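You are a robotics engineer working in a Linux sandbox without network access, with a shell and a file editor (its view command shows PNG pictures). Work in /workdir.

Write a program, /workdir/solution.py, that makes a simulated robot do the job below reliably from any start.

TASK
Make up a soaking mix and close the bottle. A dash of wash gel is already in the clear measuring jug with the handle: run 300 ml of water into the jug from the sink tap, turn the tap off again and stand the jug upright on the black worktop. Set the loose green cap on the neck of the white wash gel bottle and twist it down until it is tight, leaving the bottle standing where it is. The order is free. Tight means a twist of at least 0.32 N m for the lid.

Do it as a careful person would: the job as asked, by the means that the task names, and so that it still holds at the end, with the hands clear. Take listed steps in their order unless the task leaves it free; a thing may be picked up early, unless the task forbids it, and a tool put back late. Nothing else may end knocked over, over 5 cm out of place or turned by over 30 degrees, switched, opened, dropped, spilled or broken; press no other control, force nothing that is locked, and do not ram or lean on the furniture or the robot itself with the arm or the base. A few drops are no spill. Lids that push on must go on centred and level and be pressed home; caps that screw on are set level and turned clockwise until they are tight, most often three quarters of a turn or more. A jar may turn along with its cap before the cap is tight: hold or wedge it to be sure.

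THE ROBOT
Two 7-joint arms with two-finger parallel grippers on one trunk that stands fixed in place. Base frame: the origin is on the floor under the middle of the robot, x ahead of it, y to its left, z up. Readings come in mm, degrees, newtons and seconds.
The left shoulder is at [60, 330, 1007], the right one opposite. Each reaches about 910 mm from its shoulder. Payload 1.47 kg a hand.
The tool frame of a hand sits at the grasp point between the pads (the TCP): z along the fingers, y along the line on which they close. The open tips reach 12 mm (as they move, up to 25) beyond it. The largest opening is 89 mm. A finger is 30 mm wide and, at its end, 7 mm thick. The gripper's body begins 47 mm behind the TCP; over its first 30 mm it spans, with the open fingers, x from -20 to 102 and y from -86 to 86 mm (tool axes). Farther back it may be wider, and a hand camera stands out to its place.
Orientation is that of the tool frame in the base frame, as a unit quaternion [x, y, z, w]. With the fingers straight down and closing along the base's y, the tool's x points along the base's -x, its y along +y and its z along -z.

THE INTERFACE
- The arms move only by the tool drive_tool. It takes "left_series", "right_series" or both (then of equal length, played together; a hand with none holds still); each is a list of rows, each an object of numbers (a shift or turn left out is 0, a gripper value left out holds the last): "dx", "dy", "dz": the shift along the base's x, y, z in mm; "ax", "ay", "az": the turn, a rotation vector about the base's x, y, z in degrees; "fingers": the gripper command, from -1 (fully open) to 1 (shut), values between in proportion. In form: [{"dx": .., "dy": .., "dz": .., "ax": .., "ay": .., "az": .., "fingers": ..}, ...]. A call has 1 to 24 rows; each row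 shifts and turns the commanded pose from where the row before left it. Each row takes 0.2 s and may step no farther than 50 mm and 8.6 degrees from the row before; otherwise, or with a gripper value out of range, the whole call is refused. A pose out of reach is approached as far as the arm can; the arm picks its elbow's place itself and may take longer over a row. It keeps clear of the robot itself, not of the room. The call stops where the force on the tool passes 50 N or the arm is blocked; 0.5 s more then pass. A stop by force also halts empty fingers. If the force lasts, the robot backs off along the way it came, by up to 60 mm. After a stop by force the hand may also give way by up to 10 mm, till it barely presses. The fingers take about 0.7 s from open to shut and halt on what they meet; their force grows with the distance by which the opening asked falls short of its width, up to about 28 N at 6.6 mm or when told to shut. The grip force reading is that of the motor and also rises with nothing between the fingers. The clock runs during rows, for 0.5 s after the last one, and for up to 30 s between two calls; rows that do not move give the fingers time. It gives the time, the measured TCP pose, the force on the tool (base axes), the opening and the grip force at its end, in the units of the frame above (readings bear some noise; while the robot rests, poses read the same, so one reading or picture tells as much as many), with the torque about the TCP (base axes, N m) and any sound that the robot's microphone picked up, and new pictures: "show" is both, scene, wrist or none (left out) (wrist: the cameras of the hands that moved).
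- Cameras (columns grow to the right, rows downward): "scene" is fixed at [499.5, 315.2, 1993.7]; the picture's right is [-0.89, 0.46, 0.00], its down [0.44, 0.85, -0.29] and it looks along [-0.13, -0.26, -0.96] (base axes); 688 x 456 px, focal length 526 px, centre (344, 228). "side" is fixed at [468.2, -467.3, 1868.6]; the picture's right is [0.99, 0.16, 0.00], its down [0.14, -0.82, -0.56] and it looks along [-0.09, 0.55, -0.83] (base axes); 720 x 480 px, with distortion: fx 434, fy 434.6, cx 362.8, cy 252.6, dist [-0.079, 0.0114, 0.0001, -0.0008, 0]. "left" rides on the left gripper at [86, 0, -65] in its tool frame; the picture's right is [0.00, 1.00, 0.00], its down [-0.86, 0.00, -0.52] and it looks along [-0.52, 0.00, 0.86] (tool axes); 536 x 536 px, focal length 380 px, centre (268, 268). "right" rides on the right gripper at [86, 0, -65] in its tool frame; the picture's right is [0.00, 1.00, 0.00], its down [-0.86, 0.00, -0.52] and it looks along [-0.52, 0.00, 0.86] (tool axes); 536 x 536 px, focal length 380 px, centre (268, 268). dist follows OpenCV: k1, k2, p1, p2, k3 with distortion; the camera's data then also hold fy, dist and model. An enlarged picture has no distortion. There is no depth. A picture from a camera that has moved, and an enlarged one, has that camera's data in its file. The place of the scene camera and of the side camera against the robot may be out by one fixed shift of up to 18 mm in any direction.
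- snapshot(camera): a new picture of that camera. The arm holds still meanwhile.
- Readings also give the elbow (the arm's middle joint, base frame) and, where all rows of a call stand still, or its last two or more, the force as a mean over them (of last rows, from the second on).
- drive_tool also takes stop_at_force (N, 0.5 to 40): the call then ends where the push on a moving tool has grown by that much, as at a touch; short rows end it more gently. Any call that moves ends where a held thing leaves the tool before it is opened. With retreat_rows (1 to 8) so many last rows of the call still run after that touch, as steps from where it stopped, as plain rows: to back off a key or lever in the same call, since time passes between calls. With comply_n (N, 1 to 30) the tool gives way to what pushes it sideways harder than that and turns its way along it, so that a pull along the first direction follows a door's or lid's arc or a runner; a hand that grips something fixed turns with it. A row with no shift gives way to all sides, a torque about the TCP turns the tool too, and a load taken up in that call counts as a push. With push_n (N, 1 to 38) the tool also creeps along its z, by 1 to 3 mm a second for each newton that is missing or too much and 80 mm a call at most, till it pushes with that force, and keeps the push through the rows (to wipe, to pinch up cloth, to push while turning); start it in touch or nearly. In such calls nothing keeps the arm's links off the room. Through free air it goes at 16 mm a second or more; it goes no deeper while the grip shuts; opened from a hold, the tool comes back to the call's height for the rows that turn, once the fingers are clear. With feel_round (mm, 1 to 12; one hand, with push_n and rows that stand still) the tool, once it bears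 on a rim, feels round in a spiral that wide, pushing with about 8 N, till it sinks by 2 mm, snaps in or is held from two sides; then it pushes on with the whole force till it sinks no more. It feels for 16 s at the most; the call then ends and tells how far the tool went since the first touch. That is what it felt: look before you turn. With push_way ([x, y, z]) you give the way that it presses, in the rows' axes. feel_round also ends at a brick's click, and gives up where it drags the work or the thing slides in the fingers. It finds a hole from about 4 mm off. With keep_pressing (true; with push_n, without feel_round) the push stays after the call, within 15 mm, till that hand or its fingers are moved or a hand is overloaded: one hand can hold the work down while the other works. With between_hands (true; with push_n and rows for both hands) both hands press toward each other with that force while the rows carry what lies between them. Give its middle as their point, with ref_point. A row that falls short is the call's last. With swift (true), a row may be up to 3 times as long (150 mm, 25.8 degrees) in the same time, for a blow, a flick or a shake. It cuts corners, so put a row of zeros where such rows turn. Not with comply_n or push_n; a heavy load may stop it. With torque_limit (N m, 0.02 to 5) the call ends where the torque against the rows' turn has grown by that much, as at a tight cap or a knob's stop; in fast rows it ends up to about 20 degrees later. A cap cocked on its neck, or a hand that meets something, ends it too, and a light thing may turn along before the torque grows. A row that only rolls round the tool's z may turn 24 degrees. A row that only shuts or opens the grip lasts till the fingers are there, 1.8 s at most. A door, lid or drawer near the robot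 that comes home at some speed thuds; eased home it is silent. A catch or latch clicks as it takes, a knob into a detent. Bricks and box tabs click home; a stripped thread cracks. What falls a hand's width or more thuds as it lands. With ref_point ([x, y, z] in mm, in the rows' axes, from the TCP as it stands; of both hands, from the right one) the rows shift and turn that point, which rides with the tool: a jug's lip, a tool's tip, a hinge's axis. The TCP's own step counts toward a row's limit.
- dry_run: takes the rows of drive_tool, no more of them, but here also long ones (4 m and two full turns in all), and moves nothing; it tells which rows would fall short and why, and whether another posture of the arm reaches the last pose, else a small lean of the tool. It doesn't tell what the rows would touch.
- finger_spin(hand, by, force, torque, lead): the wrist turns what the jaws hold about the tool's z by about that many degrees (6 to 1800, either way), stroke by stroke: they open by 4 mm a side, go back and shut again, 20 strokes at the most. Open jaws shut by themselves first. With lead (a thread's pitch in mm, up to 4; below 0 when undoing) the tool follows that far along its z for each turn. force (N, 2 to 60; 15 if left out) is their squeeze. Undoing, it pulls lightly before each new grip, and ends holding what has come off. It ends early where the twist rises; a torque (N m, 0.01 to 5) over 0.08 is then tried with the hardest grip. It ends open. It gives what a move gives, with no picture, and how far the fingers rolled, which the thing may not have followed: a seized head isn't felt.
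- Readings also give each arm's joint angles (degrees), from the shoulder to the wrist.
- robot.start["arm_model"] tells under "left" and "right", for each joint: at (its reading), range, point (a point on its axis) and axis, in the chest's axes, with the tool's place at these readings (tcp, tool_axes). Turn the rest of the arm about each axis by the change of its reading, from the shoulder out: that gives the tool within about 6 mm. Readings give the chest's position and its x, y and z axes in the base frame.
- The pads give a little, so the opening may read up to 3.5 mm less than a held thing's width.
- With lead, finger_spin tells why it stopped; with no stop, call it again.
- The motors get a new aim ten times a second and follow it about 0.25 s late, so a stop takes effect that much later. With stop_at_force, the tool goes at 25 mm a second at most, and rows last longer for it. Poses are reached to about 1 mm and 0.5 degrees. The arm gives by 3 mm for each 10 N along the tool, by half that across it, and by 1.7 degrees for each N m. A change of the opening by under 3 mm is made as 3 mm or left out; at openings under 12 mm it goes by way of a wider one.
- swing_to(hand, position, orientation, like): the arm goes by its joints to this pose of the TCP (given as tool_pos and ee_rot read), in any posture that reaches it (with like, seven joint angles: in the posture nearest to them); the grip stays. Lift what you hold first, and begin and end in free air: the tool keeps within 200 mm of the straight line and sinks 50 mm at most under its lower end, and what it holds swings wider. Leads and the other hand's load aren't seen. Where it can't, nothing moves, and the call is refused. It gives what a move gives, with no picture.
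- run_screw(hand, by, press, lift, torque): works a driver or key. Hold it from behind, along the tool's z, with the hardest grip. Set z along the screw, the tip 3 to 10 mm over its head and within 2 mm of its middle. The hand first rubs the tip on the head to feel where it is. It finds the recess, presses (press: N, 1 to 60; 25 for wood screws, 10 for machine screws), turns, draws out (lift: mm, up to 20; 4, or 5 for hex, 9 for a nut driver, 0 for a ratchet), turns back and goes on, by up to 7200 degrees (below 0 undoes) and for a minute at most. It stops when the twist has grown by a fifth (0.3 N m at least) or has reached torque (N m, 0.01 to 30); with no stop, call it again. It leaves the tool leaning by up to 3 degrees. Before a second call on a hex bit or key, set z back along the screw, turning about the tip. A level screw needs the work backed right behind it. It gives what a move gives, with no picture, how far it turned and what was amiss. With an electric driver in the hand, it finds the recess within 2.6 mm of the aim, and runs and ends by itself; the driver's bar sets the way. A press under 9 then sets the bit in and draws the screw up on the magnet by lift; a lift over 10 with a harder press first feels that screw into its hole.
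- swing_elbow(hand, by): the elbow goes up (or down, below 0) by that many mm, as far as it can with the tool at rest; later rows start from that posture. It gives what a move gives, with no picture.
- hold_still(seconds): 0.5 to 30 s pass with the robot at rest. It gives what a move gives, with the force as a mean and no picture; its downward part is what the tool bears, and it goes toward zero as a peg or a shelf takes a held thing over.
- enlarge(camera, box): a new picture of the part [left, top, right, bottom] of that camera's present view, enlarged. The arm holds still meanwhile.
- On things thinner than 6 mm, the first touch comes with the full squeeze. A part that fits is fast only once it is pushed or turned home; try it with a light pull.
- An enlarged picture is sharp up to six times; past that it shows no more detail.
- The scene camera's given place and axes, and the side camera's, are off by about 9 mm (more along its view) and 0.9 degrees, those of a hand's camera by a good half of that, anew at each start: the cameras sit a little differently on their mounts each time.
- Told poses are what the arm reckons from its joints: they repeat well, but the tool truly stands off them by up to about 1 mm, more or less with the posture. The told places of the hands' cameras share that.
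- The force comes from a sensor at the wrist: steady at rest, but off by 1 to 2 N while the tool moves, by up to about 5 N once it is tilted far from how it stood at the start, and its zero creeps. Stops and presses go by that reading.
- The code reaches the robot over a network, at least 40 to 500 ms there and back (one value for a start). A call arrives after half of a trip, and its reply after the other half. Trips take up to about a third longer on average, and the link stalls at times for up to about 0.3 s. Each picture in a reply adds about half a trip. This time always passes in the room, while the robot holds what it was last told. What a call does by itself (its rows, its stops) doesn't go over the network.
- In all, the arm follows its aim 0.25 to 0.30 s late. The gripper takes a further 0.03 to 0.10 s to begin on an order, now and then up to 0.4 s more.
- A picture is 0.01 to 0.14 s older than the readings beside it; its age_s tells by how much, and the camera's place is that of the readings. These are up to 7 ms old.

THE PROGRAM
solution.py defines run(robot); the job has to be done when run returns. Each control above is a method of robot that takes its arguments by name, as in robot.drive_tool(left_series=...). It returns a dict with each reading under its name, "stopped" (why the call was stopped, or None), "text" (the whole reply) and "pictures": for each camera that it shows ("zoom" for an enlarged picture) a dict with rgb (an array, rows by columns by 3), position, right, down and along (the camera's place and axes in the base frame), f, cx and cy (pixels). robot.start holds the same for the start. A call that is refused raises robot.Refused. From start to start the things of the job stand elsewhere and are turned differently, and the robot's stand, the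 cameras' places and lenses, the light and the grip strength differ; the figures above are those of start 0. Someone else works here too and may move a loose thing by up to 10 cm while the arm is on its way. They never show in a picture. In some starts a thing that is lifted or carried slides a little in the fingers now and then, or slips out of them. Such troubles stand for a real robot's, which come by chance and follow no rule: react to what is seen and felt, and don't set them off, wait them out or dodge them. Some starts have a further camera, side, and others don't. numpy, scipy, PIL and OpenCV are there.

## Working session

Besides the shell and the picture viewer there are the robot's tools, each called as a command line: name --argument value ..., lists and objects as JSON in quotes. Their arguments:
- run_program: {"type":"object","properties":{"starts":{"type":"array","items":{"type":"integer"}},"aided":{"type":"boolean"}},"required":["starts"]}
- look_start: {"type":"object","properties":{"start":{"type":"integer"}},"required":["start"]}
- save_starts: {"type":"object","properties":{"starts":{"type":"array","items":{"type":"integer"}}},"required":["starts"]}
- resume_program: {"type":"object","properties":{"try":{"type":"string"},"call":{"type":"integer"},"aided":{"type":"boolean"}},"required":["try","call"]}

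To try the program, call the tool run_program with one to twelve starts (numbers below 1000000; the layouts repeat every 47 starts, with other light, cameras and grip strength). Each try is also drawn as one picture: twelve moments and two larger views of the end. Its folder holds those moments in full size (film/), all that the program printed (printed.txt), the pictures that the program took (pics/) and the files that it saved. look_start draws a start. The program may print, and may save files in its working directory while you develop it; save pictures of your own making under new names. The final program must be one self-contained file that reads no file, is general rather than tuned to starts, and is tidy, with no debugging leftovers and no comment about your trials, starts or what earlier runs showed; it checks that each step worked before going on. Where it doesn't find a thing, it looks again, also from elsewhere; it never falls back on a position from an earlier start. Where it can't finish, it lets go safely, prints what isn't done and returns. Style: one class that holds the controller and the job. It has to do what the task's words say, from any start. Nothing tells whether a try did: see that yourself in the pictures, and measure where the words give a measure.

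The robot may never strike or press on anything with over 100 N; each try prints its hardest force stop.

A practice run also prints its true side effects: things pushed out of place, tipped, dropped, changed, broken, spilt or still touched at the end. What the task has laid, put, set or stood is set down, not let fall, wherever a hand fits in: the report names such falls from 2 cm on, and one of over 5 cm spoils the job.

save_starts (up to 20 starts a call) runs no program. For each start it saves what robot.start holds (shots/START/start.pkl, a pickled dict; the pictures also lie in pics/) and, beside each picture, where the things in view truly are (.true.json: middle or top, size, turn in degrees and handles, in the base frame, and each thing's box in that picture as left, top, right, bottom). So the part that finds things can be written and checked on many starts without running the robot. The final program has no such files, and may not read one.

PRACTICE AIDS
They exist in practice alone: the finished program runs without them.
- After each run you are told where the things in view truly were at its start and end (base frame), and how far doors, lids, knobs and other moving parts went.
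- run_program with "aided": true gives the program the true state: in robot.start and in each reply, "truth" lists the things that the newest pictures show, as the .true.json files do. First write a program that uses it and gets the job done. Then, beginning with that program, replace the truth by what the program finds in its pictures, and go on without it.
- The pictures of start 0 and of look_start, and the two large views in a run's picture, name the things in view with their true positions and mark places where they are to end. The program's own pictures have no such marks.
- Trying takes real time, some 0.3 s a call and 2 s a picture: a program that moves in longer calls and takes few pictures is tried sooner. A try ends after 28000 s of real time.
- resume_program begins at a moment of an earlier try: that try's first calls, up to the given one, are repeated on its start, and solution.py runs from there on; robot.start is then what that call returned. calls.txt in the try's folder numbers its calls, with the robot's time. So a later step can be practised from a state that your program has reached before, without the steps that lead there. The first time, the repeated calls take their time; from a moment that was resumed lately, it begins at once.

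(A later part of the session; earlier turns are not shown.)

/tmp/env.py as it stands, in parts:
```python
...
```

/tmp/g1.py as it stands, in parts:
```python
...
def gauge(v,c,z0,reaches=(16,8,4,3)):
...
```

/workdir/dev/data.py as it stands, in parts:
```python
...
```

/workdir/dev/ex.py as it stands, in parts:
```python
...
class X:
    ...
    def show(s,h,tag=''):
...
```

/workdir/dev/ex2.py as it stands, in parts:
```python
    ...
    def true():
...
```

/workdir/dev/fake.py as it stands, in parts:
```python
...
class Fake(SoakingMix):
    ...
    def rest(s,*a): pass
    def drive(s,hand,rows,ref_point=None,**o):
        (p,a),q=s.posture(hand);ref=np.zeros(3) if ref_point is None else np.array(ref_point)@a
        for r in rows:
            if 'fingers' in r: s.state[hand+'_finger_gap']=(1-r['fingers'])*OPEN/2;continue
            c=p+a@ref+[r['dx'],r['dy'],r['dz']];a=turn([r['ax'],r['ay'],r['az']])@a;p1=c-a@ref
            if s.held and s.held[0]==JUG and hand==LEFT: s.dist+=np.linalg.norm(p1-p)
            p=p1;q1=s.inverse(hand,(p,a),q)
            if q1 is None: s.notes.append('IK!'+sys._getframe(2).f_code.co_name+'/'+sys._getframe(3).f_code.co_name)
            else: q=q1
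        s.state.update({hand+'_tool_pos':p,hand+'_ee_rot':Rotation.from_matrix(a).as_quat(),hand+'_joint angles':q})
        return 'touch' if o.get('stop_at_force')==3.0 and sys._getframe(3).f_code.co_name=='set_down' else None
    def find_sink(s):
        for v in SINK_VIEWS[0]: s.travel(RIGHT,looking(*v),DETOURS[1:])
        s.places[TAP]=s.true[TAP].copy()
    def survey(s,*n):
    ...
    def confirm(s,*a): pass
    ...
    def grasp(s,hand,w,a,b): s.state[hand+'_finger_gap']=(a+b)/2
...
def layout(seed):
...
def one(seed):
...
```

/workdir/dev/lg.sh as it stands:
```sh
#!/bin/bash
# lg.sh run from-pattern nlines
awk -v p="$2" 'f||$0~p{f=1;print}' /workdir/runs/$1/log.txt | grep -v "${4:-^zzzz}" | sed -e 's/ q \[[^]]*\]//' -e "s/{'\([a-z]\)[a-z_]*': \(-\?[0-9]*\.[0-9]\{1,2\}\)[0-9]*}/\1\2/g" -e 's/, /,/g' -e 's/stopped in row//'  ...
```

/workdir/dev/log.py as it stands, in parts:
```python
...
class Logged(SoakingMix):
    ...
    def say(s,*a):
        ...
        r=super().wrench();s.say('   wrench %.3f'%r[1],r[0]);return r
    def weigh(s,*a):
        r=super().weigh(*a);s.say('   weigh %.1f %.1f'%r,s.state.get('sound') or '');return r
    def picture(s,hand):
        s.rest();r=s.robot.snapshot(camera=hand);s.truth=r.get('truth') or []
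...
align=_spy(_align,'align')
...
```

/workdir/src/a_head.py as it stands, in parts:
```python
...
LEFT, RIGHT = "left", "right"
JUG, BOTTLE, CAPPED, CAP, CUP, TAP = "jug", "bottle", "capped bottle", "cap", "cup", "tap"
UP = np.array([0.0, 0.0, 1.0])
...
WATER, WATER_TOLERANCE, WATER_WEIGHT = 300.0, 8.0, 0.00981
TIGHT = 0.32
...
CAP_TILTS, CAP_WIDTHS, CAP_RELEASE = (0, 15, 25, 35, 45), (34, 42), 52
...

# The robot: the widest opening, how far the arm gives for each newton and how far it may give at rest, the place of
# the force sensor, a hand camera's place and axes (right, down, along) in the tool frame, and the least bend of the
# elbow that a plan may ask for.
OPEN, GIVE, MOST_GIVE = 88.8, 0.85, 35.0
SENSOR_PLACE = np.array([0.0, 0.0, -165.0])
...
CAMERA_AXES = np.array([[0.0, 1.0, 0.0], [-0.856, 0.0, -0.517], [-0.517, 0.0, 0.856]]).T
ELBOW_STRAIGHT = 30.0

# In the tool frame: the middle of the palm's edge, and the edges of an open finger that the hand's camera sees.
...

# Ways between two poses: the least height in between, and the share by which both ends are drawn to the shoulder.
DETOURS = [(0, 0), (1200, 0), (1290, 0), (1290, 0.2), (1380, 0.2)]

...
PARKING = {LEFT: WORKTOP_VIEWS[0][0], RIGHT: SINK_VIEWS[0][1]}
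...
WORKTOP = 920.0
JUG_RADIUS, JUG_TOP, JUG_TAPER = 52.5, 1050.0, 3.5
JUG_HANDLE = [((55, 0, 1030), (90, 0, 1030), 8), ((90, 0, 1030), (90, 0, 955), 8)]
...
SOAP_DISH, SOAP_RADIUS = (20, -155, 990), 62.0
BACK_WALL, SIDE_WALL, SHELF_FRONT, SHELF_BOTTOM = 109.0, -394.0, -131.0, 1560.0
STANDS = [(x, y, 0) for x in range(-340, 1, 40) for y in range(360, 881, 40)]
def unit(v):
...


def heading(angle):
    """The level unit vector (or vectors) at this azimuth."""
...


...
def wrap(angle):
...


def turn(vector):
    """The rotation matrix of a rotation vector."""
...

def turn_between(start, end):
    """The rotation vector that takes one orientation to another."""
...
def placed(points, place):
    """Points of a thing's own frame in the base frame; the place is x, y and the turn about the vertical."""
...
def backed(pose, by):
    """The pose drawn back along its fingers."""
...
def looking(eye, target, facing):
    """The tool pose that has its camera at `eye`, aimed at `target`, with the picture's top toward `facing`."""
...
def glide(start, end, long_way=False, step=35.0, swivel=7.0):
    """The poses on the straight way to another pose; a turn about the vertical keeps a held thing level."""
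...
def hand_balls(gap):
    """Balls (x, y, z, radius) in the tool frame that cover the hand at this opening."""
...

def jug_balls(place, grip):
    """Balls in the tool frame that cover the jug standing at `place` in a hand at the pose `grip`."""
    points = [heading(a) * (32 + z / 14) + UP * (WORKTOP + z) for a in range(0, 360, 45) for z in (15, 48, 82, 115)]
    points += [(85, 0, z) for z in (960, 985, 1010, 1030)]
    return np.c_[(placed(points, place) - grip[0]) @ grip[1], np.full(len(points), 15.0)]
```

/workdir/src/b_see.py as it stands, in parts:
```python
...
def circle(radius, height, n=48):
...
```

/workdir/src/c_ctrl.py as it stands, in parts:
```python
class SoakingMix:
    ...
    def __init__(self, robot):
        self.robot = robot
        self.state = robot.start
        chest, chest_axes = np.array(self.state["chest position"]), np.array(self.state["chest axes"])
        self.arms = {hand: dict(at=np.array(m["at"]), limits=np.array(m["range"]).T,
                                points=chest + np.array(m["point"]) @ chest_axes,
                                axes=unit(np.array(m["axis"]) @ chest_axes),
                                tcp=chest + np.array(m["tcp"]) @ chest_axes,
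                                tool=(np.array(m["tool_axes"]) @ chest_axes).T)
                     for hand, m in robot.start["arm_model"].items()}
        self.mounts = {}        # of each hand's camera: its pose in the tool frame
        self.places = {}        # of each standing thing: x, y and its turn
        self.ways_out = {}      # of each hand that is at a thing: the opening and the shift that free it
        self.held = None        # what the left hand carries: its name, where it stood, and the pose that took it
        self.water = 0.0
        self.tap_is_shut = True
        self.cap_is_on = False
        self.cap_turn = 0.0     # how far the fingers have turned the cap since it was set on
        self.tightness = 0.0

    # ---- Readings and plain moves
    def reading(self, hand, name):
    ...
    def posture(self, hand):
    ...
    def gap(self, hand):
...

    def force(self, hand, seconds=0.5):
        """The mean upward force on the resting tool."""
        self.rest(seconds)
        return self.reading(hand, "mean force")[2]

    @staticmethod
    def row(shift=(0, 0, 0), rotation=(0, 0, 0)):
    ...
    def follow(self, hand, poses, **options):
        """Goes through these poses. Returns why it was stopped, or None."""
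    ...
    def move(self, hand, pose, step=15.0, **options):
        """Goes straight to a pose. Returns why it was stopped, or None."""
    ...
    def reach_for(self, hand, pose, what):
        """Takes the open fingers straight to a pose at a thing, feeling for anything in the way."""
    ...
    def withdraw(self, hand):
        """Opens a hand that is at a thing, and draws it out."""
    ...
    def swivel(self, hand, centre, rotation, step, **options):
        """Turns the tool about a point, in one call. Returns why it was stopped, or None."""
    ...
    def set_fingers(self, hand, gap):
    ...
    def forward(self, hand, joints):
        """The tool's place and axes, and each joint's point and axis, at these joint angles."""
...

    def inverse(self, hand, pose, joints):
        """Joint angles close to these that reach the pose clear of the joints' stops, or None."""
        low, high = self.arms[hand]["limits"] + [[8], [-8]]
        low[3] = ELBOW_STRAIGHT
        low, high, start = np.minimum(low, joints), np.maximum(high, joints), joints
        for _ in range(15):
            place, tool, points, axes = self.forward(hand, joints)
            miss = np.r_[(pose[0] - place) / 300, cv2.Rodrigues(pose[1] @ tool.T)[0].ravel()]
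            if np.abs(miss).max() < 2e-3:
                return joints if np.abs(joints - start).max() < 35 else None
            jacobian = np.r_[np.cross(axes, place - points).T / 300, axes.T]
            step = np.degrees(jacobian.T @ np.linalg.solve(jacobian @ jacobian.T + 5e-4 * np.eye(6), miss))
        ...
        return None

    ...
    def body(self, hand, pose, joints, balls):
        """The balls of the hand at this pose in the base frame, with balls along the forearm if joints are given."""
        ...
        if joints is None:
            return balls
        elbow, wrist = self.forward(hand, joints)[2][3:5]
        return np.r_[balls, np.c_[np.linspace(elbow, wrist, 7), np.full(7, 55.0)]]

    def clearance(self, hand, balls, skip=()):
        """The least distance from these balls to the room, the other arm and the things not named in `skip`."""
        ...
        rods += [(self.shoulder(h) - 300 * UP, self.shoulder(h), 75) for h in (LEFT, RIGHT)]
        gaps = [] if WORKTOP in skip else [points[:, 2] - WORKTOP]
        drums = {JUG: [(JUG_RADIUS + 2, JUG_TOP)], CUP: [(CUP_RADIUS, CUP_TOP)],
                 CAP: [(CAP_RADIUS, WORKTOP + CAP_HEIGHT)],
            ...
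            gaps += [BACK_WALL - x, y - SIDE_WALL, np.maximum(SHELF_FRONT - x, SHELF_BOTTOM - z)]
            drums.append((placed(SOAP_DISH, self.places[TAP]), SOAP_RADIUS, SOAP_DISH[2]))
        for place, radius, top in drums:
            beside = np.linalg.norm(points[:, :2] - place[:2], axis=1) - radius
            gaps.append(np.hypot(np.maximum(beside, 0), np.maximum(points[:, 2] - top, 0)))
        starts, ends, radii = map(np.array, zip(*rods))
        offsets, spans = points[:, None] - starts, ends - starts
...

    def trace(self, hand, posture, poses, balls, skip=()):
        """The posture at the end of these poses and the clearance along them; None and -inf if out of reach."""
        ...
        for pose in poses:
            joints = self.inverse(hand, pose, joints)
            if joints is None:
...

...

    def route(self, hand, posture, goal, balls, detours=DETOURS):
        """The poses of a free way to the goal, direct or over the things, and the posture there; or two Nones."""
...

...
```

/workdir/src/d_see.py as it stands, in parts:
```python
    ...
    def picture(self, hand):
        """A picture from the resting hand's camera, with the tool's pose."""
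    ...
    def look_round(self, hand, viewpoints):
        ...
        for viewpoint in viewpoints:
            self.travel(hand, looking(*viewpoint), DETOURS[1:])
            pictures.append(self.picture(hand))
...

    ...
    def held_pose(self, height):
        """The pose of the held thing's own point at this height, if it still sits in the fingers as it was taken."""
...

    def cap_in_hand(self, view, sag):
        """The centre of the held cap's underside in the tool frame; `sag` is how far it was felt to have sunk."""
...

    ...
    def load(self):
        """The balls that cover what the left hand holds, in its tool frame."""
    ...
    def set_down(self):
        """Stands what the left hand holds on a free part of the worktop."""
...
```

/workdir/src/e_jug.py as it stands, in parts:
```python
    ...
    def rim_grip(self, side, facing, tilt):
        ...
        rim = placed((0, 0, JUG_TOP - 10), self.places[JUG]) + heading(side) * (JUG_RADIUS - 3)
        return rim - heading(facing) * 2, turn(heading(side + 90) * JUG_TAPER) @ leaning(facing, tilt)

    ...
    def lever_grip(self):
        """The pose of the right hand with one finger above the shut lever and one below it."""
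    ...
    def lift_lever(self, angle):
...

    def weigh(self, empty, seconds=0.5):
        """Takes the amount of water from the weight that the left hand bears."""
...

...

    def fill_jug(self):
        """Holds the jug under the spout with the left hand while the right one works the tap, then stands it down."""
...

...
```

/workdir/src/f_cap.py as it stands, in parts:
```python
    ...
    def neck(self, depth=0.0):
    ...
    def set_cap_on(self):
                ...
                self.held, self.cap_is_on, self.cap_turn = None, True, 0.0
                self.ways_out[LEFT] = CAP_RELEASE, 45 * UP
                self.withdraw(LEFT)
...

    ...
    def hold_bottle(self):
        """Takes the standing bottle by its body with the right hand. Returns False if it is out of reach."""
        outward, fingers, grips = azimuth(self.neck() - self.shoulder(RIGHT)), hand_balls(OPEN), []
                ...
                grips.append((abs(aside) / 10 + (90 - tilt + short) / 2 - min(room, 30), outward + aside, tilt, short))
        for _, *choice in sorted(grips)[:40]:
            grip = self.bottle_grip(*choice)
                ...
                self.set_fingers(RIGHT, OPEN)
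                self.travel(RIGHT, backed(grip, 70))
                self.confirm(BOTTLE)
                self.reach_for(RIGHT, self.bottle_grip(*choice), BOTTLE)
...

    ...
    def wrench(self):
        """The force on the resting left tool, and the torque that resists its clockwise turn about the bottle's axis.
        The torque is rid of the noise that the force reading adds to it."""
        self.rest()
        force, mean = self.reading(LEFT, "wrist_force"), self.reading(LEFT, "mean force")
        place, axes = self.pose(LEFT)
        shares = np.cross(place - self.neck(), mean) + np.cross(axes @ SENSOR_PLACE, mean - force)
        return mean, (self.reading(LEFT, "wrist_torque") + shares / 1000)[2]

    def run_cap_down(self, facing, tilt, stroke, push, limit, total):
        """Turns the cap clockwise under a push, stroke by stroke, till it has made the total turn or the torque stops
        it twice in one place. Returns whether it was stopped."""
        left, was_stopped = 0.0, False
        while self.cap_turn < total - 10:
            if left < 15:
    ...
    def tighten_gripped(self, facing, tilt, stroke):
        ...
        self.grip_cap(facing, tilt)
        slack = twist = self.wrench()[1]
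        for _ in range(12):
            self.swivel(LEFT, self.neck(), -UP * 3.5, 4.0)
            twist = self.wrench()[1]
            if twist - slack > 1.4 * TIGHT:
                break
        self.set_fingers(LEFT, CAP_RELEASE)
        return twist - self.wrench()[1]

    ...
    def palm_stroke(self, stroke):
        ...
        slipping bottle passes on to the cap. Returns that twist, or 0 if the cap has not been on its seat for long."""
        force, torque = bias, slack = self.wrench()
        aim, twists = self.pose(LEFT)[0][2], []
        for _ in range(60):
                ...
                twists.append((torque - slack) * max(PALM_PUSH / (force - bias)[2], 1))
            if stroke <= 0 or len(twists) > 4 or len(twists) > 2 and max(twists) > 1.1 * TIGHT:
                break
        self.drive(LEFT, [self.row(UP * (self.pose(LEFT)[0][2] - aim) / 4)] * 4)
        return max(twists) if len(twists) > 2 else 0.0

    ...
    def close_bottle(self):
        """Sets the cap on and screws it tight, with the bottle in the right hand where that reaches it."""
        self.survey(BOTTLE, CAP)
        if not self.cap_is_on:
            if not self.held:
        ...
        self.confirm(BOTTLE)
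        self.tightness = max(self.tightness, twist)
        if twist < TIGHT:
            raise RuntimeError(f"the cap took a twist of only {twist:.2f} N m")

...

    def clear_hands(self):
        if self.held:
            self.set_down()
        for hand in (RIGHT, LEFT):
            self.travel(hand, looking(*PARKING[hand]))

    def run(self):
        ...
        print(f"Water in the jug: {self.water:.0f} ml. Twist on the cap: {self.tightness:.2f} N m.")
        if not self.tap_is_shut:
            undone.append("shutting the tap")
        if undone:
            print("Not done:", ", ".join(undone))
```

```bash
cd /workdir && python3 - <<'E'
exec(open('/tmp/env.py').read())
import re,json,os
for d in sorted(glob.glob('runs/02[2-6]_*')):
    try: L=json.load(open(d+'/log.json'))
    except Exception: continue
    seq=[]
    for l in L:
        T={t['name']:t for t in l.get('truth') or []}
        b=[t for n,t in T.items() if 'bottle' in n];c=T.get('lid')
        if b and c and 1110<c['centre'][2]<1118: seq.append((b[0]['yaw'],c['yaw'],c['centre'][2]))
    if len(seq)<2: continue
    rel=[(seq[0][1]-seq[0][0]-(c-b))%360 for b,c,_ in seq]
    t=open(d+'/log.txt').read();m=re.findall(r'<< (tighten_\w+) (\S{1,5})',t)
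    print(d[5:],list(dict.fromkeys(rel)),'bottle',wrap(seq[-1][0]-seq[0][0]),m[:2])
E
dev/lg.sh 026_start9 "<< run_cap_down" 30 | grep -v settled | cut -c1-120;  dev/lg.sh 026_start18 ">> palm_stroke" 42 | cut -c1-130 | tail -24 | head -18
```

```text
022_start1 [0.0, 13.0] bottle -4.0 [('tighten_pressed', '0.386')]
022_start18 [0.0, 3.0, 4.0, 6.0, 7.0] bottle 120.0 [('tighten_pressed', '0.0'), ('tighten_pressed', '0.0')]
022_start2 [0.0, 10.0] bottle -1.0 [('tighten_pressed', '0.430')]
022_start3 [0.0, 14.0, 13.0] bottle -43.0 [('tighten_pressed', '0.312'), ('tighten_pressed', '0.0')]
022_start6 [0.0, 5.0, 6.0] bottle -57.0 [('tighten_pressed', '0.0'), ('tighten_pressed', '0.0')]
024_start0 [0.0, 22.0, 152.0, 165.0, 171.0] bottle -23.0 []
024_start47 [0.0, 23.0, 155.0, 166.0, 173.0] bottle -75.0 []
026_start10 [0.0] bottle 0.0 []
026_start11 [0.0, 262.0] bottle -1.0 [('tighten_gripped', '0.509')]
026_start12 [0.0, 263.0] bottle 0.0 [('tighten_gripped', '0.518')]
026_start13 [0.0, 259.0] bottle 0.0 [('tighten_gripped', '0.399')]
026_start14 [0.0, 262.0] bottle 0.0 [('tighten_gripped', '0.481')]
026_start18 [0.0, 216.0, 260.0] bottle -25.0 [('tighten_pressed', '0.352')]
026_start5 [0.0, 261.0] bottle -1.0 [('tighten_gripped', '0.449')]
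026_start6 [0.0, 220.0, 260.0] bottle -24.0 [('tighten_pressed', '0.332')]
026_start7 [0.0, 202.0, 260.0, 261.0] bottle 96.0 [('tighten_pressed', '0.301'), ('tighten_pressed', '0.307')]
026_start8 [0.0, 359.0, 260.0] bottle -1.0 [('tighten_gripped', '0.468')]
026_start9 [0.0, 265.0] bottle 0.0 [('tighten_gripped', '0.509')]
<< run_cap_down True cpu 0.2 water 304.8
 236.1 l n=1 f-0.17 [442.1,351.3,1133.7] F [-0.1,0.1,0.0] T [-0.02,0.01,0.01] g 51.6 0.1 
 238.1 l n=7 [441.9,351.1,1133.3] F [-0.3,0.2,0.1] T [-0.03,-0.03,0.0] g 51.6 0.1 
 239.7 l n=1 f1.0 [442.5,351.1,1133.5] F [0.3,0.3,0.0] T [-0.03,-0.04,0.01] g 37.6 27.7 
 wrench 0.009 [0.3 0.34 0. ]
 241.7 l n=1 [442.5,350.9,1133.4] F [-0.1,-0.6,0.2] T [-0.01,0.0,0.32] g 37.6 27.0 
 wrench 0.309 [ 0.06 -0.54 0.17]
 243.6 l n=1 [442.5,350.9,1133.4] F [-0.2,-0.4,0.3] T [-0.05,-0.01,0.37] g 37.6 27.4 
 wrench 0.361 [ 0.03 -0.62 0.22]
 245.6 l n=1 [442.5,350.8,1133.3] F [0.2,-0.9,0.2] T [0.06,0.05,0.41] g 37.6 27.6 
 wrench 0.440 [ 0.12 -0.71 0.19]
 247.5 l n=1 [442.4,350.8,1133.4] F [0.1,-1.0,0.2] T [0.08,0.01,0.51] g 37.6 28.1 
 wrench 0.430 [ 0.2 -1.08 0.22]
 249.4 l n=1 [442.4,350.6,1133.3] F [-0.4,-1.3,0.0] T [0.02,-0.01,0.58] g 37.6 27.6 
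 wrench 0.509 [-0.3 -1.14 0.1 ]
 251.8 l n=1 f-0.17 [442.6,351.7,1133.3] F [-0.3,0.3,0.2] T [-0.04,-0.03,0.0] g 51.6 0.0 
 wrench 0.000 [-0.23 0.41 0.13]
<< tighten_gripped 0.5093103070318524 cpu 0.2 water 304.8
 253.7 l n=1 f-0.18 [442.6,351.7,1133.3] F [-0.3,0.4,0.2] T [-0.07,-0.02,0.0] g 51.6 0.1 
 254.9 l n=3 [442.6,352.8,1173.4] F [-0.3,0.6,-0.2] T [-0.08,-0.02,0.0] g 51.6 0.1 
 255.9 r n=1 f-0.99 [433.8,344.3,1032.3] F [-0.5,-0.9,0.0] T [0.05,0.03,0.05] g 88.8 0.1 
 257.6 r n=5 [377.4,300.4,1030.9] F [-0.3,-0.7,0.0] T [0.07,0.03,0.03] g 88.8 0.1 
 PIC 21 [('measuring ju',[552.0,184.0,985.0],12.0,0),('wash gel bot',[442.0,351.0,1019.0],-108.0,0),('lid',[442.0,351.0,
 locate capped bottle [443.5 352.6 0. ] 0.82
<< close_bottle None cpu 4.1 water 304.8
>> clear_hands
 264.8 r n=22 [545.8,-376.2,1315.9] F [-0.6,-0.5,-0.1] T [0.1,-0.06,0.02] g 88.8 0.1 
 267.2 l n=8 [385.4,382.5,1318.1] F [-2.0,-0.5,0.6] T [0.07,-0.16,0.02] g 51.6 0.0 
<< clear_hands None cpu 0.2 water 304.8
 282.9 l n=9 [759.5,419.3,1091.9] F [0.4,-1.3,35.0] T [-0.09,1.44,0.25] g 88.9 0.1 
 wrench 0.121 [ 0.48 -0.99 34.87]
 286.5 l n=9 [760.6,414.6,1091.8] F [1.1,-1.0,34.5] T [-0.08,1.4,0.32] g 88.9 0.1 
 wrench 0.193 [ 0.92 -0.85 34.26]
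 290.2 l n=9 [760.4,409.6,1091.8] F [-2.8,-1.6,33.8] T [-0.01,1.3,0.27] g 88.9 0.0 
 wrench 0.135 [-2.86 -1.27 33.97]
 292.4 l n=2 [760.5,409.3,1092.0] F [-0.8,-0.8,33.5] T [-0.01,1.33,0.12] g 88.9 0.1 
 wrench 0.069 [ 0.64 0.2 33.49]
 296.1 l n=9 [760.1,404.0,1091.6] F [0.8,-1.5,34.4] T [0.12,1.42,0.4] g 88.9 0.1 
 wrench 0.235 [ 0.5 -1.22 34.05]
 299.8 l n=9 [759.1,398.8,1091.8] F [-0.2,-1.7,34.0] T [0.25,1.35,0.41] g 88.9 0.0 
 wrench 0.245 [ 2.000e-02 -1.680e+00 3.395e+01]
 302.4 l n=4 [759.4,397.7,1092.5] F [-0.3,0.5,1.1] T [0.02,0.02,0.01] g 88.9 0.0 
<< palm_stroke 0.3527493075295817 cpu 0.1 water 300.7
<< tighten_pressed 0.3527493075295817 cpu 1.4 water 300.7
 303.4 l n=1 f-1.0 [759.3,397.5,1092.6] F [-0.4,0.2,1.6] T [0.08,0.04,0.03] g 88.9 0.1 
 305.0 l n=5 [758.1,393.2,1166.0] F [0.2,-0.3,-0.5] T [0.04,-0.01,0.02] g 88.9 0.0 
 PIC 20 [('measuring ju',[705.0,154.0,985.0],69.0,0),('wash gel bot',[718.0,408.0,1019.0],134.0,0),('lid',[718.0,408.0,1114.0],-10
```

```bash
cd /workdir && mkdir -p old/v2 && cp src/*.py old/v2/ && python3 - <<'E'
import re
def sub(f,a,b,n=1):
    s=open('src/'+f).read();assert s.count(a)>=1,(f,a);open('src/'+f,'w').write(s.replace(a,b) if n==0 else s.replace(a,b,n))
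# ---- head
sub('a_head.py','''# The robot: the widest opening, how far the arm gives for each newton and how far it may give at rest, the place of
# the force sensor, a hand camera's place and axes (right, down, along) in the tool frame, and the least bend of the
# elbow that a plan may ask for.
''','''# The robot: the widest opening, how far the arm gives for each newton and how far it may give at rest, the place of
# the force sensor and a hand camera's place and axes (right, down, along) in the tool frame, the least bend of the
# elbow in a plan and in a move, and balls that cover the forearm (from the wrist toward the elbow, sideways, radius).
''')
sub('a_head.py','ELBOW_STRAIGHT = 30.0\n','''PLANNED_BEND, LEAST_BEND = 42.0, 28.0
FOREARM = np.array([(along, 0, 50) for along in range(0, 343, 57)] + [(along, 50, 50) for along in (0, 60, 120)])
''')
sub('a_head.py','''# Ways between two poses: the least height in between, and the share by which both ends are drawn to the shoulder.
DETOURS = [(0, 0), (1200, 0), (1290, 0), (1290, 0.2), (1380, 0.2)]''','''# Ways between two poses: the least height in between, and how far from the shoulder they keep at the most.
DETOURS = [(0, 1000), (1200, 1000), (1290, 1000), (1220, 540), (1290, 480), (1380, 480)]''')
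sub('a_head.py','JUG_RADIUS, JUG_TOP, JUG_TAPER = 52.5, 1050.0, 3.5','JUG_RADIUS, JUG_TOP, JUG_SLOPE, GEL_LEVEL = 52.5, 1050.0, 0.061, 925.0')
sub('a_head.py','BACK_WALL, SIDE_WALL, SHELF_FRONT, SHELF_BOTTOM = 109.0, -394.0, -131.0, 1560.0','WORKTOP_FRONT, BACK_WALL, SIDE_WALL, SHELF_FRONT, SHELF_BOTTOM = -460.0, 109.0, -394.0, -131.0, 1560.0')
sub('a_head.py','''def jug_balls(place, grip):''','''def surface_radius(level):
    """The radius of the liquid's surface where it has this height in the standing jug."""
    return JUG_RADIUS - (JUG_TOP - level) * JUG_SLOPE


def water_at(level):
    """The ml of water that raise the surface from the gel's level to this one."""
    return np.pi * (surface_radius(level) ** 3 - surface_radius(GEL_LEVEL) ** 3) / (3000 * JUG_SLOPE)


def level_of(water):
    levels = np.arange(WORKTOP, JUG_TOP)
    return np.interp(water, water_at(levels), levels)


def jug_balls(place, grip):''')
# ---- controller
sub('c_ctrl.py','''        self.water = 0.0
        self.tap_is_shut = True
''','''        self.water = 0.0
        self.tare = 0.0         # the weight, in ml of water, that the left hand would bear with no water in the jug
        self.level_bias = 0.0   # how much too high the levels are seen in the held jug
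        self.tap_is_shut = True
        self.may_hold_bottle = True
''')
sub('c_ctrl.py','''    def force(self, hand, seconds=0.5):
        """The mean upward force on the resting tool."""
        self.rest(seconds)
        return self.reading(hand, "mean force")[2]

''','')
sub('c_ctrl.py','''    def inverse(self, hand, pose, joints):
        """Joint angles close to these that reach the pose clear of the joints' stops, or None."""''','''    def inverse(self, hand, pose, joints, bend):
        """Joint angles close to these that reach the pose with a bent elbow and clear of the stops, or None."""''')
sub('c_ctrl.py','low[3] = ELBOW_STRAIGHT','low[3] = bend')
sub('c_ctrl.py','''        elbow, wrist = self.forward(hand, joints)[2][3:5]
        return np.r_[balls, np.c_[np.linspace(elbow, wrist, 7), np.full(7, 55.0)]]''','''        _, _, points, axes = self.forward(hand, joints)
        along, sideways = unit(axes[4] * (axes[4] @ (points[3] - points[4]))), axes[5] if hand == LEFT else -axes[5]
        return np.r_[balls, np.c_[points[4] + FOREARM[:, :2] @ (along, sideways), FOREARM[:, 2]], [(*points[3], 60)]]''')
sub('c_ctrl.py','''        gaps = [] if WORKTOP in skip else [points[:, 2] - WORKTOP]
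''','''        gaps, before_worktop = [], 0
''')
sub('c_ctrl.py','''            drums.append((placed(SOAP_DISH, self.places[TAP]), SOAP_RADIUS, SOAP_DISH[2]))
''','''            drums.append((placed(SOAP_DISH, self.places[TAP]), SOAP_RADIUS, SOAP_DISH[2]))
            before_worktop = np.maximum(WORKTOP_FRONT - x, 0)
        if WORKTOP not in skip:
            gaps.append(np.hypot(before_worktop, np.maximum(points[:, 2] - WORKTOP, 0)))
''')
sub('c_ctrl.py','def trace(self, hand, posture, poses, balls, skip=()):','def trace(self, hand, posture, poses, balls, skip=(), bend=PLANNED_BEND):')
sub('c_ctrl.py','joints = self.inverse(hand, pose, joints)','joints = self.inverse(hand, pose, joints, bend)')
s=open('src/c_ctrl.py').read();i=s.index('    def route(')
open('src/c_ctrl.py','w').write(s[:i]+'''    def route(self, hand, posture, goal, balls, detours=DETOURS, bend=PLANNED_BEND):
        """The poses of a free way to the goal, direct or over the things, and the posture there; or two Nones."""
        best, shoulder = (None, None), self.shoulder(hand)[:2]
        if posture is None or self.clearance(hand, self.body(hand, goal, None, balls)) < 0:
            return best
        ends = min(self.clearance(hand, self.body(hand, *end, balls)) for end in (posture, (goal, None)))
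        most_room = min(6, ends - 2)
        for long_way, (height, radius) in itertools.product((False, True), detours):
            start, end = [(np.r_[shoulder + (p[:2] - shoulder) * min(radius / np.linalg.norm(p[:2] - shoulder), 1),
                                 max(p[2], height)], axes) for p, axes in (posture[0], goal)]
            poses = glide(start, end, long_way)
            if height:
                poses = glide(posture[0], start) + poses + glide(end, goal)
            there, room = self.trace(hand, posture, poses, balls, bend=bend)
            if room > most_room:
                best, most_room = (poses, there), room
            if most_room > min(35, ends - 2) and best[0]:
                break
        return best

    def travel(self, hand, goal, detours=DETOURS):
        """Takes the hand, with what it carries, along a free way to the goal. It backs off from what stops it."""
        balls = np.r_[hand_balls(self.gap(hand)), self.load()] if hand == LEFT else hand_balls(self.gap(hand))
        poses = (self.route(hand, self.posture(hand), goal, balls, detours)[0]
                 or self.route(hand, self.posture(hand), goal, balls, detours, LEAST_BEND)[0])
        if poses is None:
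            raise RuntimeError(f"the {hand} hand finds no free way")
        stopped = self.follow(hand, poses)
        place, axes = self.pose(hand)
        if stopped or np.linalg.norm(place - goal[0]) > 10:
            passed = np.argmin([np.linalg.norm(np.r_[p - place, 5 * turn_between(a, axes)]) for p, a in poses])
            for pose in poses[:passed][-3:][::-1]:
                self.move(hand, pose)
            raise RuntimeError(f"the {hand} hand did not arrive: {stopped}")
''')
sub('d_see.py','self.travel(hand, looking(*viewpoint), DETOURS[1:])','self.travel(hand, looking(*viewpoint), DETOURS[1:] + DETOURS[:1])')
sub('d_see.py','''    def cap_in_hand(self, view, sag):''','''    def surface_rise(self, view, level):
        """How far above this level the surface in the held jug is seen; 0 if it does not show."""
        centre, radius = self.held_pose(level)[0], surface_radius(level)
        marks = [(circle(radius, 0, 120), "grey", less_inside)]
        (seen, _), share = align(view, marks, (centre, np.eye(3)), (5, 5, 15, 0, 0, 0), (20, 10, 4, 3))
        ray_slope = radius / (view["eye"][2] - seen[2])
        return (seen[2] - centre[2]) * ray_slope / (ray_slope + JUG_SLOPE) if share > 0.45 else 0.0

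    def cap_in_hand(self, view, sag):''')
# ---- water
sub('e_jug.py','turn(heading(side + 90) * JUG_TAPER)','turn(heading(side + 90) * np.degrees(JUG_SLOPE))')
s=open('src/e_jug.py').read();i=s.index('    def weigh(');j=s.index('    def fill_jug')
open('src/e_jug.py','w').write(s[:i]+'''    def gauge(self, zeroing=False):
        """Follows the amount of water by the weight that the left hand bears, and corrects it by the level that its
        camera sees. Zeroing sets both measures to the amount that is known. Returns the time and the amount."""
        view = self.view(LEFT, *self.picture(LEFT))
        if self.gap(LEFT) < 2:
            raise RuntimeError("the jug has slipped from the fingers")
        weight = -self.reading(LEFT, "mean force")[2] / WATER_WEIGHT
        if zeroing:
            self.level_bias = self.surface_rise(view, level_of(self.water))
        else:
            level = level_of(weight - self.tare)
            self.water = water_at(level + self.surface_rise(view, level + self.level_bias))
        self.tare = weight - self.water
        return self.state["time"], self.water

    def pour(self):
        """Opens the tap to a gentle flow while water is missing, and shuts it just in time."""
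        wanted, lift, flow, gauged = np.clip((WATER - self.water) / 8, 2, 12), 0.0, 0.0, []
        try:
            while lift or self.water < WATER - WATER_TOLERANCE:
                if not lift or len(gauged) > 2 and flow < 0.6 * wanted and WATER - self.water > 5 * wanted:
                    change = (wanted - max(flow, 0)) / 2.5 + (0 if lift else 3.5)
                    lift, gauged = lift + change, []
                    if self.lift_lever(change) or lift > 22:
                        raise RuntimeError("no water gets into the jug")
                gauged.append(self.gauge())
                if len(gauged) > 1:
                    flow = np.polyfit(*np.transpose(gauged[-6:]), 1)[0]
                    cycle = gauged[-1][0] - gauged[-2][0]
                    left = (WATER - self.water) / max(flow, 0.3) - 0.6 * cycle - 0.3
                    if left < cycle + 0.3 or len(gauged) > 60:
                        time.sleep(np.clip(left, 0, 4))
                        return
        finally:
            self.lift_lever(-lift - 4)

    def run_water(self):
        """Works the tap till the jug in the left hand holds the amount and gains no more."""
        self.gauge(zeroing=True)
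        for _ in range(4):
            self.grasp(RIGHT, "lever", 24, 46)
            self.pour()
            self.withdraw(RIGHT)
            _, earlier = self.gauge()
            self.rest(2.0)
            self.tap_is_shut = self.gauge()[1] - earlier < 4
            if self.tap_is_shut and self.water > WATER - WATER_TOLERANCE:
                return
            self.reach_for(RIGHT, self.lever_grip(), "lever")
        raise RuntimeError("the tap does not give the amount")

'''+s[j:])
# ---- cap
sub('f_cap.py','self.ways_out[LEFT] = CAP_RELEASE, 45 * UP','self.ways_out[LEFT] = CAP_RELEASE, 40 * UP')
sub('f_cap.py','''        for _, *choice in sorted(grips)[:40]:''','''        for _, *choice in sorted(grips)[:40 if self.may_hold_bottle else 0]:''')
sub('f_cap.py','''                self.travel(RIGHT, backed(grip, 70))
                self.confirm(BOTTLE)''','''                self.may_hold_bottle = False
                self.travel(RIGHT, backed(grip, 70))
                self.may_hold_bottle = True
                self.confirm(BOTTLE)''')
sub('f_cap.py','''Returns False if it is out of reach."""''','''Returns False if it is out of reach, or if the arm
        was stopped on its way there before."""''')
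sub('f_cap.py','''        """The force on the resting left tool, and the torque that resists its clockwise turn about the bottle's axis.
        The torque is rid of the noise that the force reading adds to it."""
        self.rest()
        force, mean = self.reading(LEFT, "wrist_force"), self.reading(LEFT, "mean force")
''','''        """The force on the left tool, and the torque that resists its clockwise turn about the bottle's axis. After a
        rest, the torque is rid of the noise that the force reading adds to it."""
        force = self.reading(LEFT, "wrist_force")
        mean = np.array(self.state.get("left_mean force", force))
''')
sub('f_cap.py','''        slack = twist = self.wrench()[1]
        for _ in range(12):
            self.swivel(LEFT, self.neck(), -UP * 3.5, 4.0)
            twist = self.wrench()[1]
            if twist - slack > 1.4 * TIGHT:
                break
        self.set_fingers(LEFT, CAP_RELEASE)
        return''','''        self.rest()
        slack = twist = self.wrench()[1]
        for _ in range(12):
            self.swivel(LEFT, self.neck(), -UP * 3.5, 4.0)
            self.rest()
            twist = self.wrench()[1]
            if twist - slack > 1.4 * TIGHT:
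                break
        self.set_fingers(LEFT, CAP_RELEASE)
        self.rest()
        return''')
sub('f_cap.py','''        force, torque = bias, slack = self.wrench()
''','''        self.rest()
        force, _ = bias, slack = self.wrench()
''')
sub('f_cap.py','''            if stroke <= 0 or len(twists) > 4 or len(twists) > 2 and max(twists) > 1.1 * TIGHT:
                break
''','''            if stroke <= 0 or len(twists) > 5 or len(twists) > 2 and min(twists[-2:]) > TIGHT:
                break
''')
sub('f_cap.py','return max(twists) if len(twists) > 2 else 0.0','return np.mean(twists[-2:]) if len(twists) > 2 else 0.0')
sub('f_cap.py','''        self.survey(BOTTLE, CAP)
''','''        self.park(RIGHT)
        self.survey(BOTTLE, CAP)
''')
sub('f_cap.py','''        self.tightness = max(self.tightness, twist)
        if twist < TIGHT:
''','''        first_time, self.tightness = not self.tightness, max(self.tightness, twist)
        if self.tightness < TIGHT and (first_time or bottle_is_held):
''')
sub('f_cap.py','''    def clear_hands(self):
        if self.held:
            self.set_down()
        for hand in (RIGHT, LEFT):
            self.travel(hand, looking(*PARKING[hand]))
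''','''    def park(self, hand):
        parked = looking(*PARKING[hand])
        if np.linalg.norm(parked[0] - self.pose(hand)[0]) > 20:
            self.travel(hand, parked)

    def clear_hands(self):
        if self.held:
            self.set_down()
        self.park(LEFT)
        self.park(RIGHT)
''')
sub('f_cap.py','''        if not self.tap_is_shut:
            undone.append("shutting the tap")
''','''        if not self.tap_is_shut:
            undone.append("shutting the tap")
        if 0 < self.tightness < TIGHT:
            undone.append("the full twist")
''')
# dev
s=open('dev/log.py').read()
s=s.replace('''    def weigh(s,*a):
        r=super().weigh(*a);s.say('   weigh %.1f %.1f'%r,s.state.get('sound') or '');return r
''','''    def gauge(s,*a,**k):
        t=s.tare;r=super().gauge(*a,**k);s.say('   gauge %.1f %.1f'%r,'tare %.1f bias %.1f'%(s.tare,s.level_bias),s.state.get('sound') or '');return r
''')
open('dev/log.py','w').write(s)
s=open('dev/fake.py').read()
s=s.replace('s.inverse(hand,(p,a),q)','s.inverse(hand,(p,a),q,LEAST_BEND)').replace('DETOURS[1:])','DETOURS[1:]+DETOURS[:1])')
open('dev/fake.py','w').write(s)
E
./mk.sh && nproc && OMP_NUM_THREADS=1 timeout 560 python3 dev/fake.py 0 120 2>&1 | cut -c1-330
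```

```text
2
[('jug t40', 120), ('held', 81), ('turn t0 s100', 73), ('cap t0', 61), ('cap t15', 28), ('palm t12 s84', 23), ('cap t25', 21), ('turn t15 s100', 19), ('turn t25 s70', 10), ('palm t32 s84', 6), ('turn t25 s45', 5), ('turn t25 s100', 5), ('cap t35', 5), ('cap t45', 4), ('turn t15 s70', 4), ('palm t22 s49', 3), ('turn t35 s70', 3),
dist [ 813.3  987.  1580.8 1874. ] cpu [ 3.4   7.52 30.8 ]
47 {'tap': [740, -176], 'cap': [520, 400], 'jug': [540, 106, 90], 'bot': [608, 340], 'cup': [761, 283]} ['jug t40', 'cap t0', 'turn t0 s100', 'held'] ['clear_hands: the right hand finds no free way'] 1177 1.9
50 {'tap': [840, -176], 'cap': [620, 400], 'jug': [765, 181, 170], 'bot': [513, 380], 'cup': [611, 268]} ['jug t40'] ['close_bottle: no grip on the cap takes it to the bottle', 'Not done: the cap'] 1084 30.8
66 {'tap': [840, -176], 'cap': [620, 400], 'jug': [659, 88, 59], 'bot': [758, 389], 'cup': [837, 183]} ['jug t40', 'cap t25', 'turn t35 s70'] ['close_bottle: the palm does not get onto the cap', 'Not done: the cap'] 1192 16.8
92 {'tap': [790, -226], 'cap': [570, 350], 'jug': [420, 91, -60], 'bot': [393, 422], 'cup': [552, 75]} ['jug t40', 'cap t0', 'turn t0 s100', 'held'] ['clear_hands: the right hand finds no free way'] 1217 1.8
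95 {'tap': [790, -226], 'cap': [570, 350], 'jug': [571, 114, 147], 'bot': [429, 461], 'cup': [768, 173]} ['jug t40', 'cap t0', 'turn t0 s100', 'palm t12 s84 R873'] [] 858 7.0
106 {'tap': [790, -176], 'cap': [570, 400], 'jug': [553, 88, -150], 'bot': [382, 402], 'cup': [681, 354]} ['jug t40', 'cap t0', 'turn t0 s100', 'held'] ['clear_hands: the right hand finds no free way'] 847 2.4
113 {'tap': [740, -276], 'cap': [520, 300], 'jug': [399, -1, 40], 'bot': [491, 434], 'cup': [654, 68]} ['jug t40', 'cap t0', 'turn t0 s100', 'palm t12 s84 R877'] [] 778 7.1
```

```bash
cd /workdir && python3 - <<'E'
import json,glob,numpy as np
for k in range(20):
    T={}
    for f in glob.glob(f'shots/{k}/pics/*.true.json'):
        d=json.load(open(f));d=d if isinstance(d,list) else d.get('things',d)
        for t in d: T[t['name']]=t
    g=lambda n:[np.array(t['centre'][:2]) for m,t in T.items() if n in m][0]
    try: print(k,'bottle',g('bottle'),'dL %.0f'%np.linalg.norm(g('bottle')-(60,330)),'dR %.0f'%np.linalg.norm(g('bottle')-(60,-330)),'cap',g('lid'),'rel',g('bottle')-g('lid'),'jug rel',g('jug')-g('lid'))
    except Exception as e: print(k,e,list(T))
E
cat > /tmp/dbg.py <<'E'
import sys;sys.argv=['x'];__name__='m'
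exec(open('/workdir/dev/fake.py').read())
np.set_printoptions(precision=0,suppress=True,linewidth=160)
for seed in (47,92,106):
    s=Fake(layout(seed),seed%20);s.find_sink();s.fill_jug();s.clear_hands();s.close_bottle();s.park(LEFT)
    print(s.posture(RIGHT)[0][0],s.posture(RIGHT)[1],s.clearance(RIGHT,s.body(RIGHT,*s.posture(RIGHT),hand_balls(OPEN))))
    t=s.trace
    def tr(h,p,poses,b,skip=(),bend=42):
        q=p[1]
        for i,x in enumerate(poses):
            q1=s.inverse(h,x,q,bend)
            if q1 is None: print(' fail',i,len(poses),x[0],q);break
            q=q1
        r=t(h,p,poses,b,skip,bend)
        if r[0]: print(' room',r[1])
        return r
    s.trace=tr;s.route(RIGHT,s.posture(RIGHT),looking(*PARKING[RIGHT]),hand_balls(OPEN),DETOURS,28)
E
python3 /tmp/dbg.py
```

```text
0 list index out of range ['measuring jug', 'black worktop', 'wash gel bottle']
1 list index out of range ['measuring jug', 'black worktop', 'wash gel bottle']
2 bottle [578. 263.] dL 522 dR 787 cap [570. 350.] rel [  8. -87.] jug rel [ -51. -238.]
3 bottle [625. 461.] dL 580 dR 972 cap [520. 400.] rel [105.  61.] jug rel [ -12. -283.]
4 list index out of range ['measuring jug', 'black worktop', 'wash gel bottle']
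5 list index out of range ['measuring jug', 'wash gel bottle']
6 bottle [699. 413.] dL 644 dR 980 cap [570. 400.] rel [129.  13.] jug rel [  40. -297.]
7 list index out of range ['measuring jug', 'wash gel bottle']
8 bottle [580.  55.] dL 588 dR 647 cap [570. 350.] rel [  10. -295.] jug rel [-122. -276.]
9 list index out of range ['measuring jug', 'wash gel bottle']
10 bottle [546. 389.] dL 490 dR 868 cap [570. 300.] rel [-24.  89.] jug rel [   3. -295.]
11 bottle [333.   4.] dL 425 dR 431 cap [520. 300.] rel [-187. -296.] jug rel [ 116. -288.]
12 list index out of range ['measuring jug', 'wash gel bottle']
13 bottle [472. 211.] dL 429 dR 680 cap [570. 350.] rel [ -98. -139.] jug rel [-177. -281.]
14 list index out of range ['measuring jug', 'wash gel bottle']
15 list index out of range ['measuring jug', 'black worktop', 'wash gel bottle']
16 bottle [600. 263.] dL 544 dR 802 cap [520. 300.] rel [ 80. -37.] jug rel [ -52. -123.]
17 bottle [461. 306.] dL 402 dR 752 cap [570. 300.] rel [-109.    6.] jug rel [-129. -311.]
18 bottle [717. 407.] dL 661 dR 987 cap [570. 350.] rel [147.  57.] jug rel [ 153. -300.]
19 bottle [491. 144.] dL 469 dR 641 cap [520. 300.] rel [ -29. -156.] jug rel [-135. -304.]
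[ 556.  277. 1032.] [ 79.  59. -50.  90.  -3. -49.  43.] 6.217430774173181
 room -12.632837694372597
 room -48.946507947071154
 fail 12 28 [ 554.  105. 1297.] [ 20.   7.  17.  98. -51. -10.  51.]
 fail 23 25 [ 547. -377. 1315.] [ 146.  -11. -163.   54. -147.  -76.  154.]
 fail 25 26 [ 547. -377. 1315.] [ 150.  -22. -164.   33. -154.  -86.  162.]
 fail 24 29 [ 511. -312. 1380.] [ 145.   -7. -153.   46. -148.  -78.  160.]
 fail 6 48 [ 555.  182. 1073.] [ 35.  73. -39.  29. -56. -75.  87.]
 fail 9 54 [ 555.  209. 1212.] [ 40.  49. -26.  47. -73. -57.  91.]
 fail 8 57 [ 556.  264. 1291.] [ 62.  32. -28.  70. -47. -18.  60.]
 fail 16 58 [ 426.   10. 1236.] [ 167.  -20. -146.   91. -103.  -75.   76.]
 fail 19 61 [ 393.  -28. 1294.] [ 167.  -10. -154.   91.  -99.  -84.   83.]
 fail 21 64 [ 393.  -28. 1380.] [ 167.  -17. -146.   63. -107.  -83.  106.]
[ 360.  348. 1032.] [100.  54. -51. 103.  -2. -55.  41.] 9.420025413666679
 fail 22 23 [ 547. -377. 1315.] [ 145.  -11. -160.   54. -149.  -76.  155.]
 fail 9 28 [ 403.  183. 1226.] [137.   7. -85. 122. -14. -26.  21.]
 fail 11 31 [ 394.  216. 1295.] [118.   6. -67. 107. -33. -17.  39.]
 fail 6 27 [ 289.  187. 1196.] [146.   6. -84. 137.  -5. -48.  10.]
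 fail 28 29 [ 547. -377. 1315.] [ 149.  -23. -160.   33. -156.  -86.  163.]
 fail 27 32 [ 504. -319. 1380.] [ 147.  -11. -153.   39. -151.  -84.  162.]
 fail 5 46 [ 385.  253. 1069.] [ 70.  54. -48.  81. -50. -84.  65.]
 fail 11 52 [ 389.  238. 1218.] [ 48.  53. -32.  37. -71. -78.  98.]
 fail 12 55 [ 381.  269. 1293.] [ 50.  38. -15.  47. -89. -56. 101.]
 fail 6 55 [ 289.  187. 1196.] [146.   6. -84. 137.  -5. -48.  10.]
 fail 18 58 [ 304.   24. 1294.] [ 166.  -10. -138.   92. -102.  -85.   83.]
 fail 19 61 [ 298.   35. 1380.] [ 167.   -7. -139.   77. -101.  -80.  100.]
[ 352.  336. 1032.] [101.  52. -52. 107.  -2. -57.  40.] 12.527311879630957
 fail 22 23 [ 547. -377. 1315.] [ 145.  -11. -160.   54. -149.  -76.  155.]
 fail 8 28 [ 388.  206. 1221.] [124.  11. -73. 120. -19. -31.  28.]
 fail 11 31 [ 388.  206. 1295.] [144.   4. -90. 111. -22. -17.  27.]
 fail 6 27 [ 286.  186. 1196.] [151.   3. -87. 138.  -2. -48.   4.]
 fail 6 29 [ 289.  192. 1196.] [144.   7. -82. 137.  -6. -48.  11.]
 fail 12 32 [ 253.  109. 1380.] [ 95. -27.  -9. 123.  71. -22. -74.]
 fail 5 46 [ 378.  243. 1069.] [ 72.  52. -49.  85. -50. -85.  63.]
 fail 11 52 [ 382.  227. 1218.] [ 53.  47. -35.  51. -70. -81.  91.]
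 fail 12 55 [ 373.  258. 1293.] [ 54.  33. -21.  57. -84. -58.  96.]
 fail 6 55 [ 286.  186. 1196.] [151.   3. -87. 138.  -2. -48.   4.]
 fail 6 58 [ 289.  192. 1196.] [144.   7. -82. 137.  -6. -48.  11.]
 fail 12 61 [ 253.  109. 1380.] [ 95. -27.  -9. 123.  71. -22. -74.]
```

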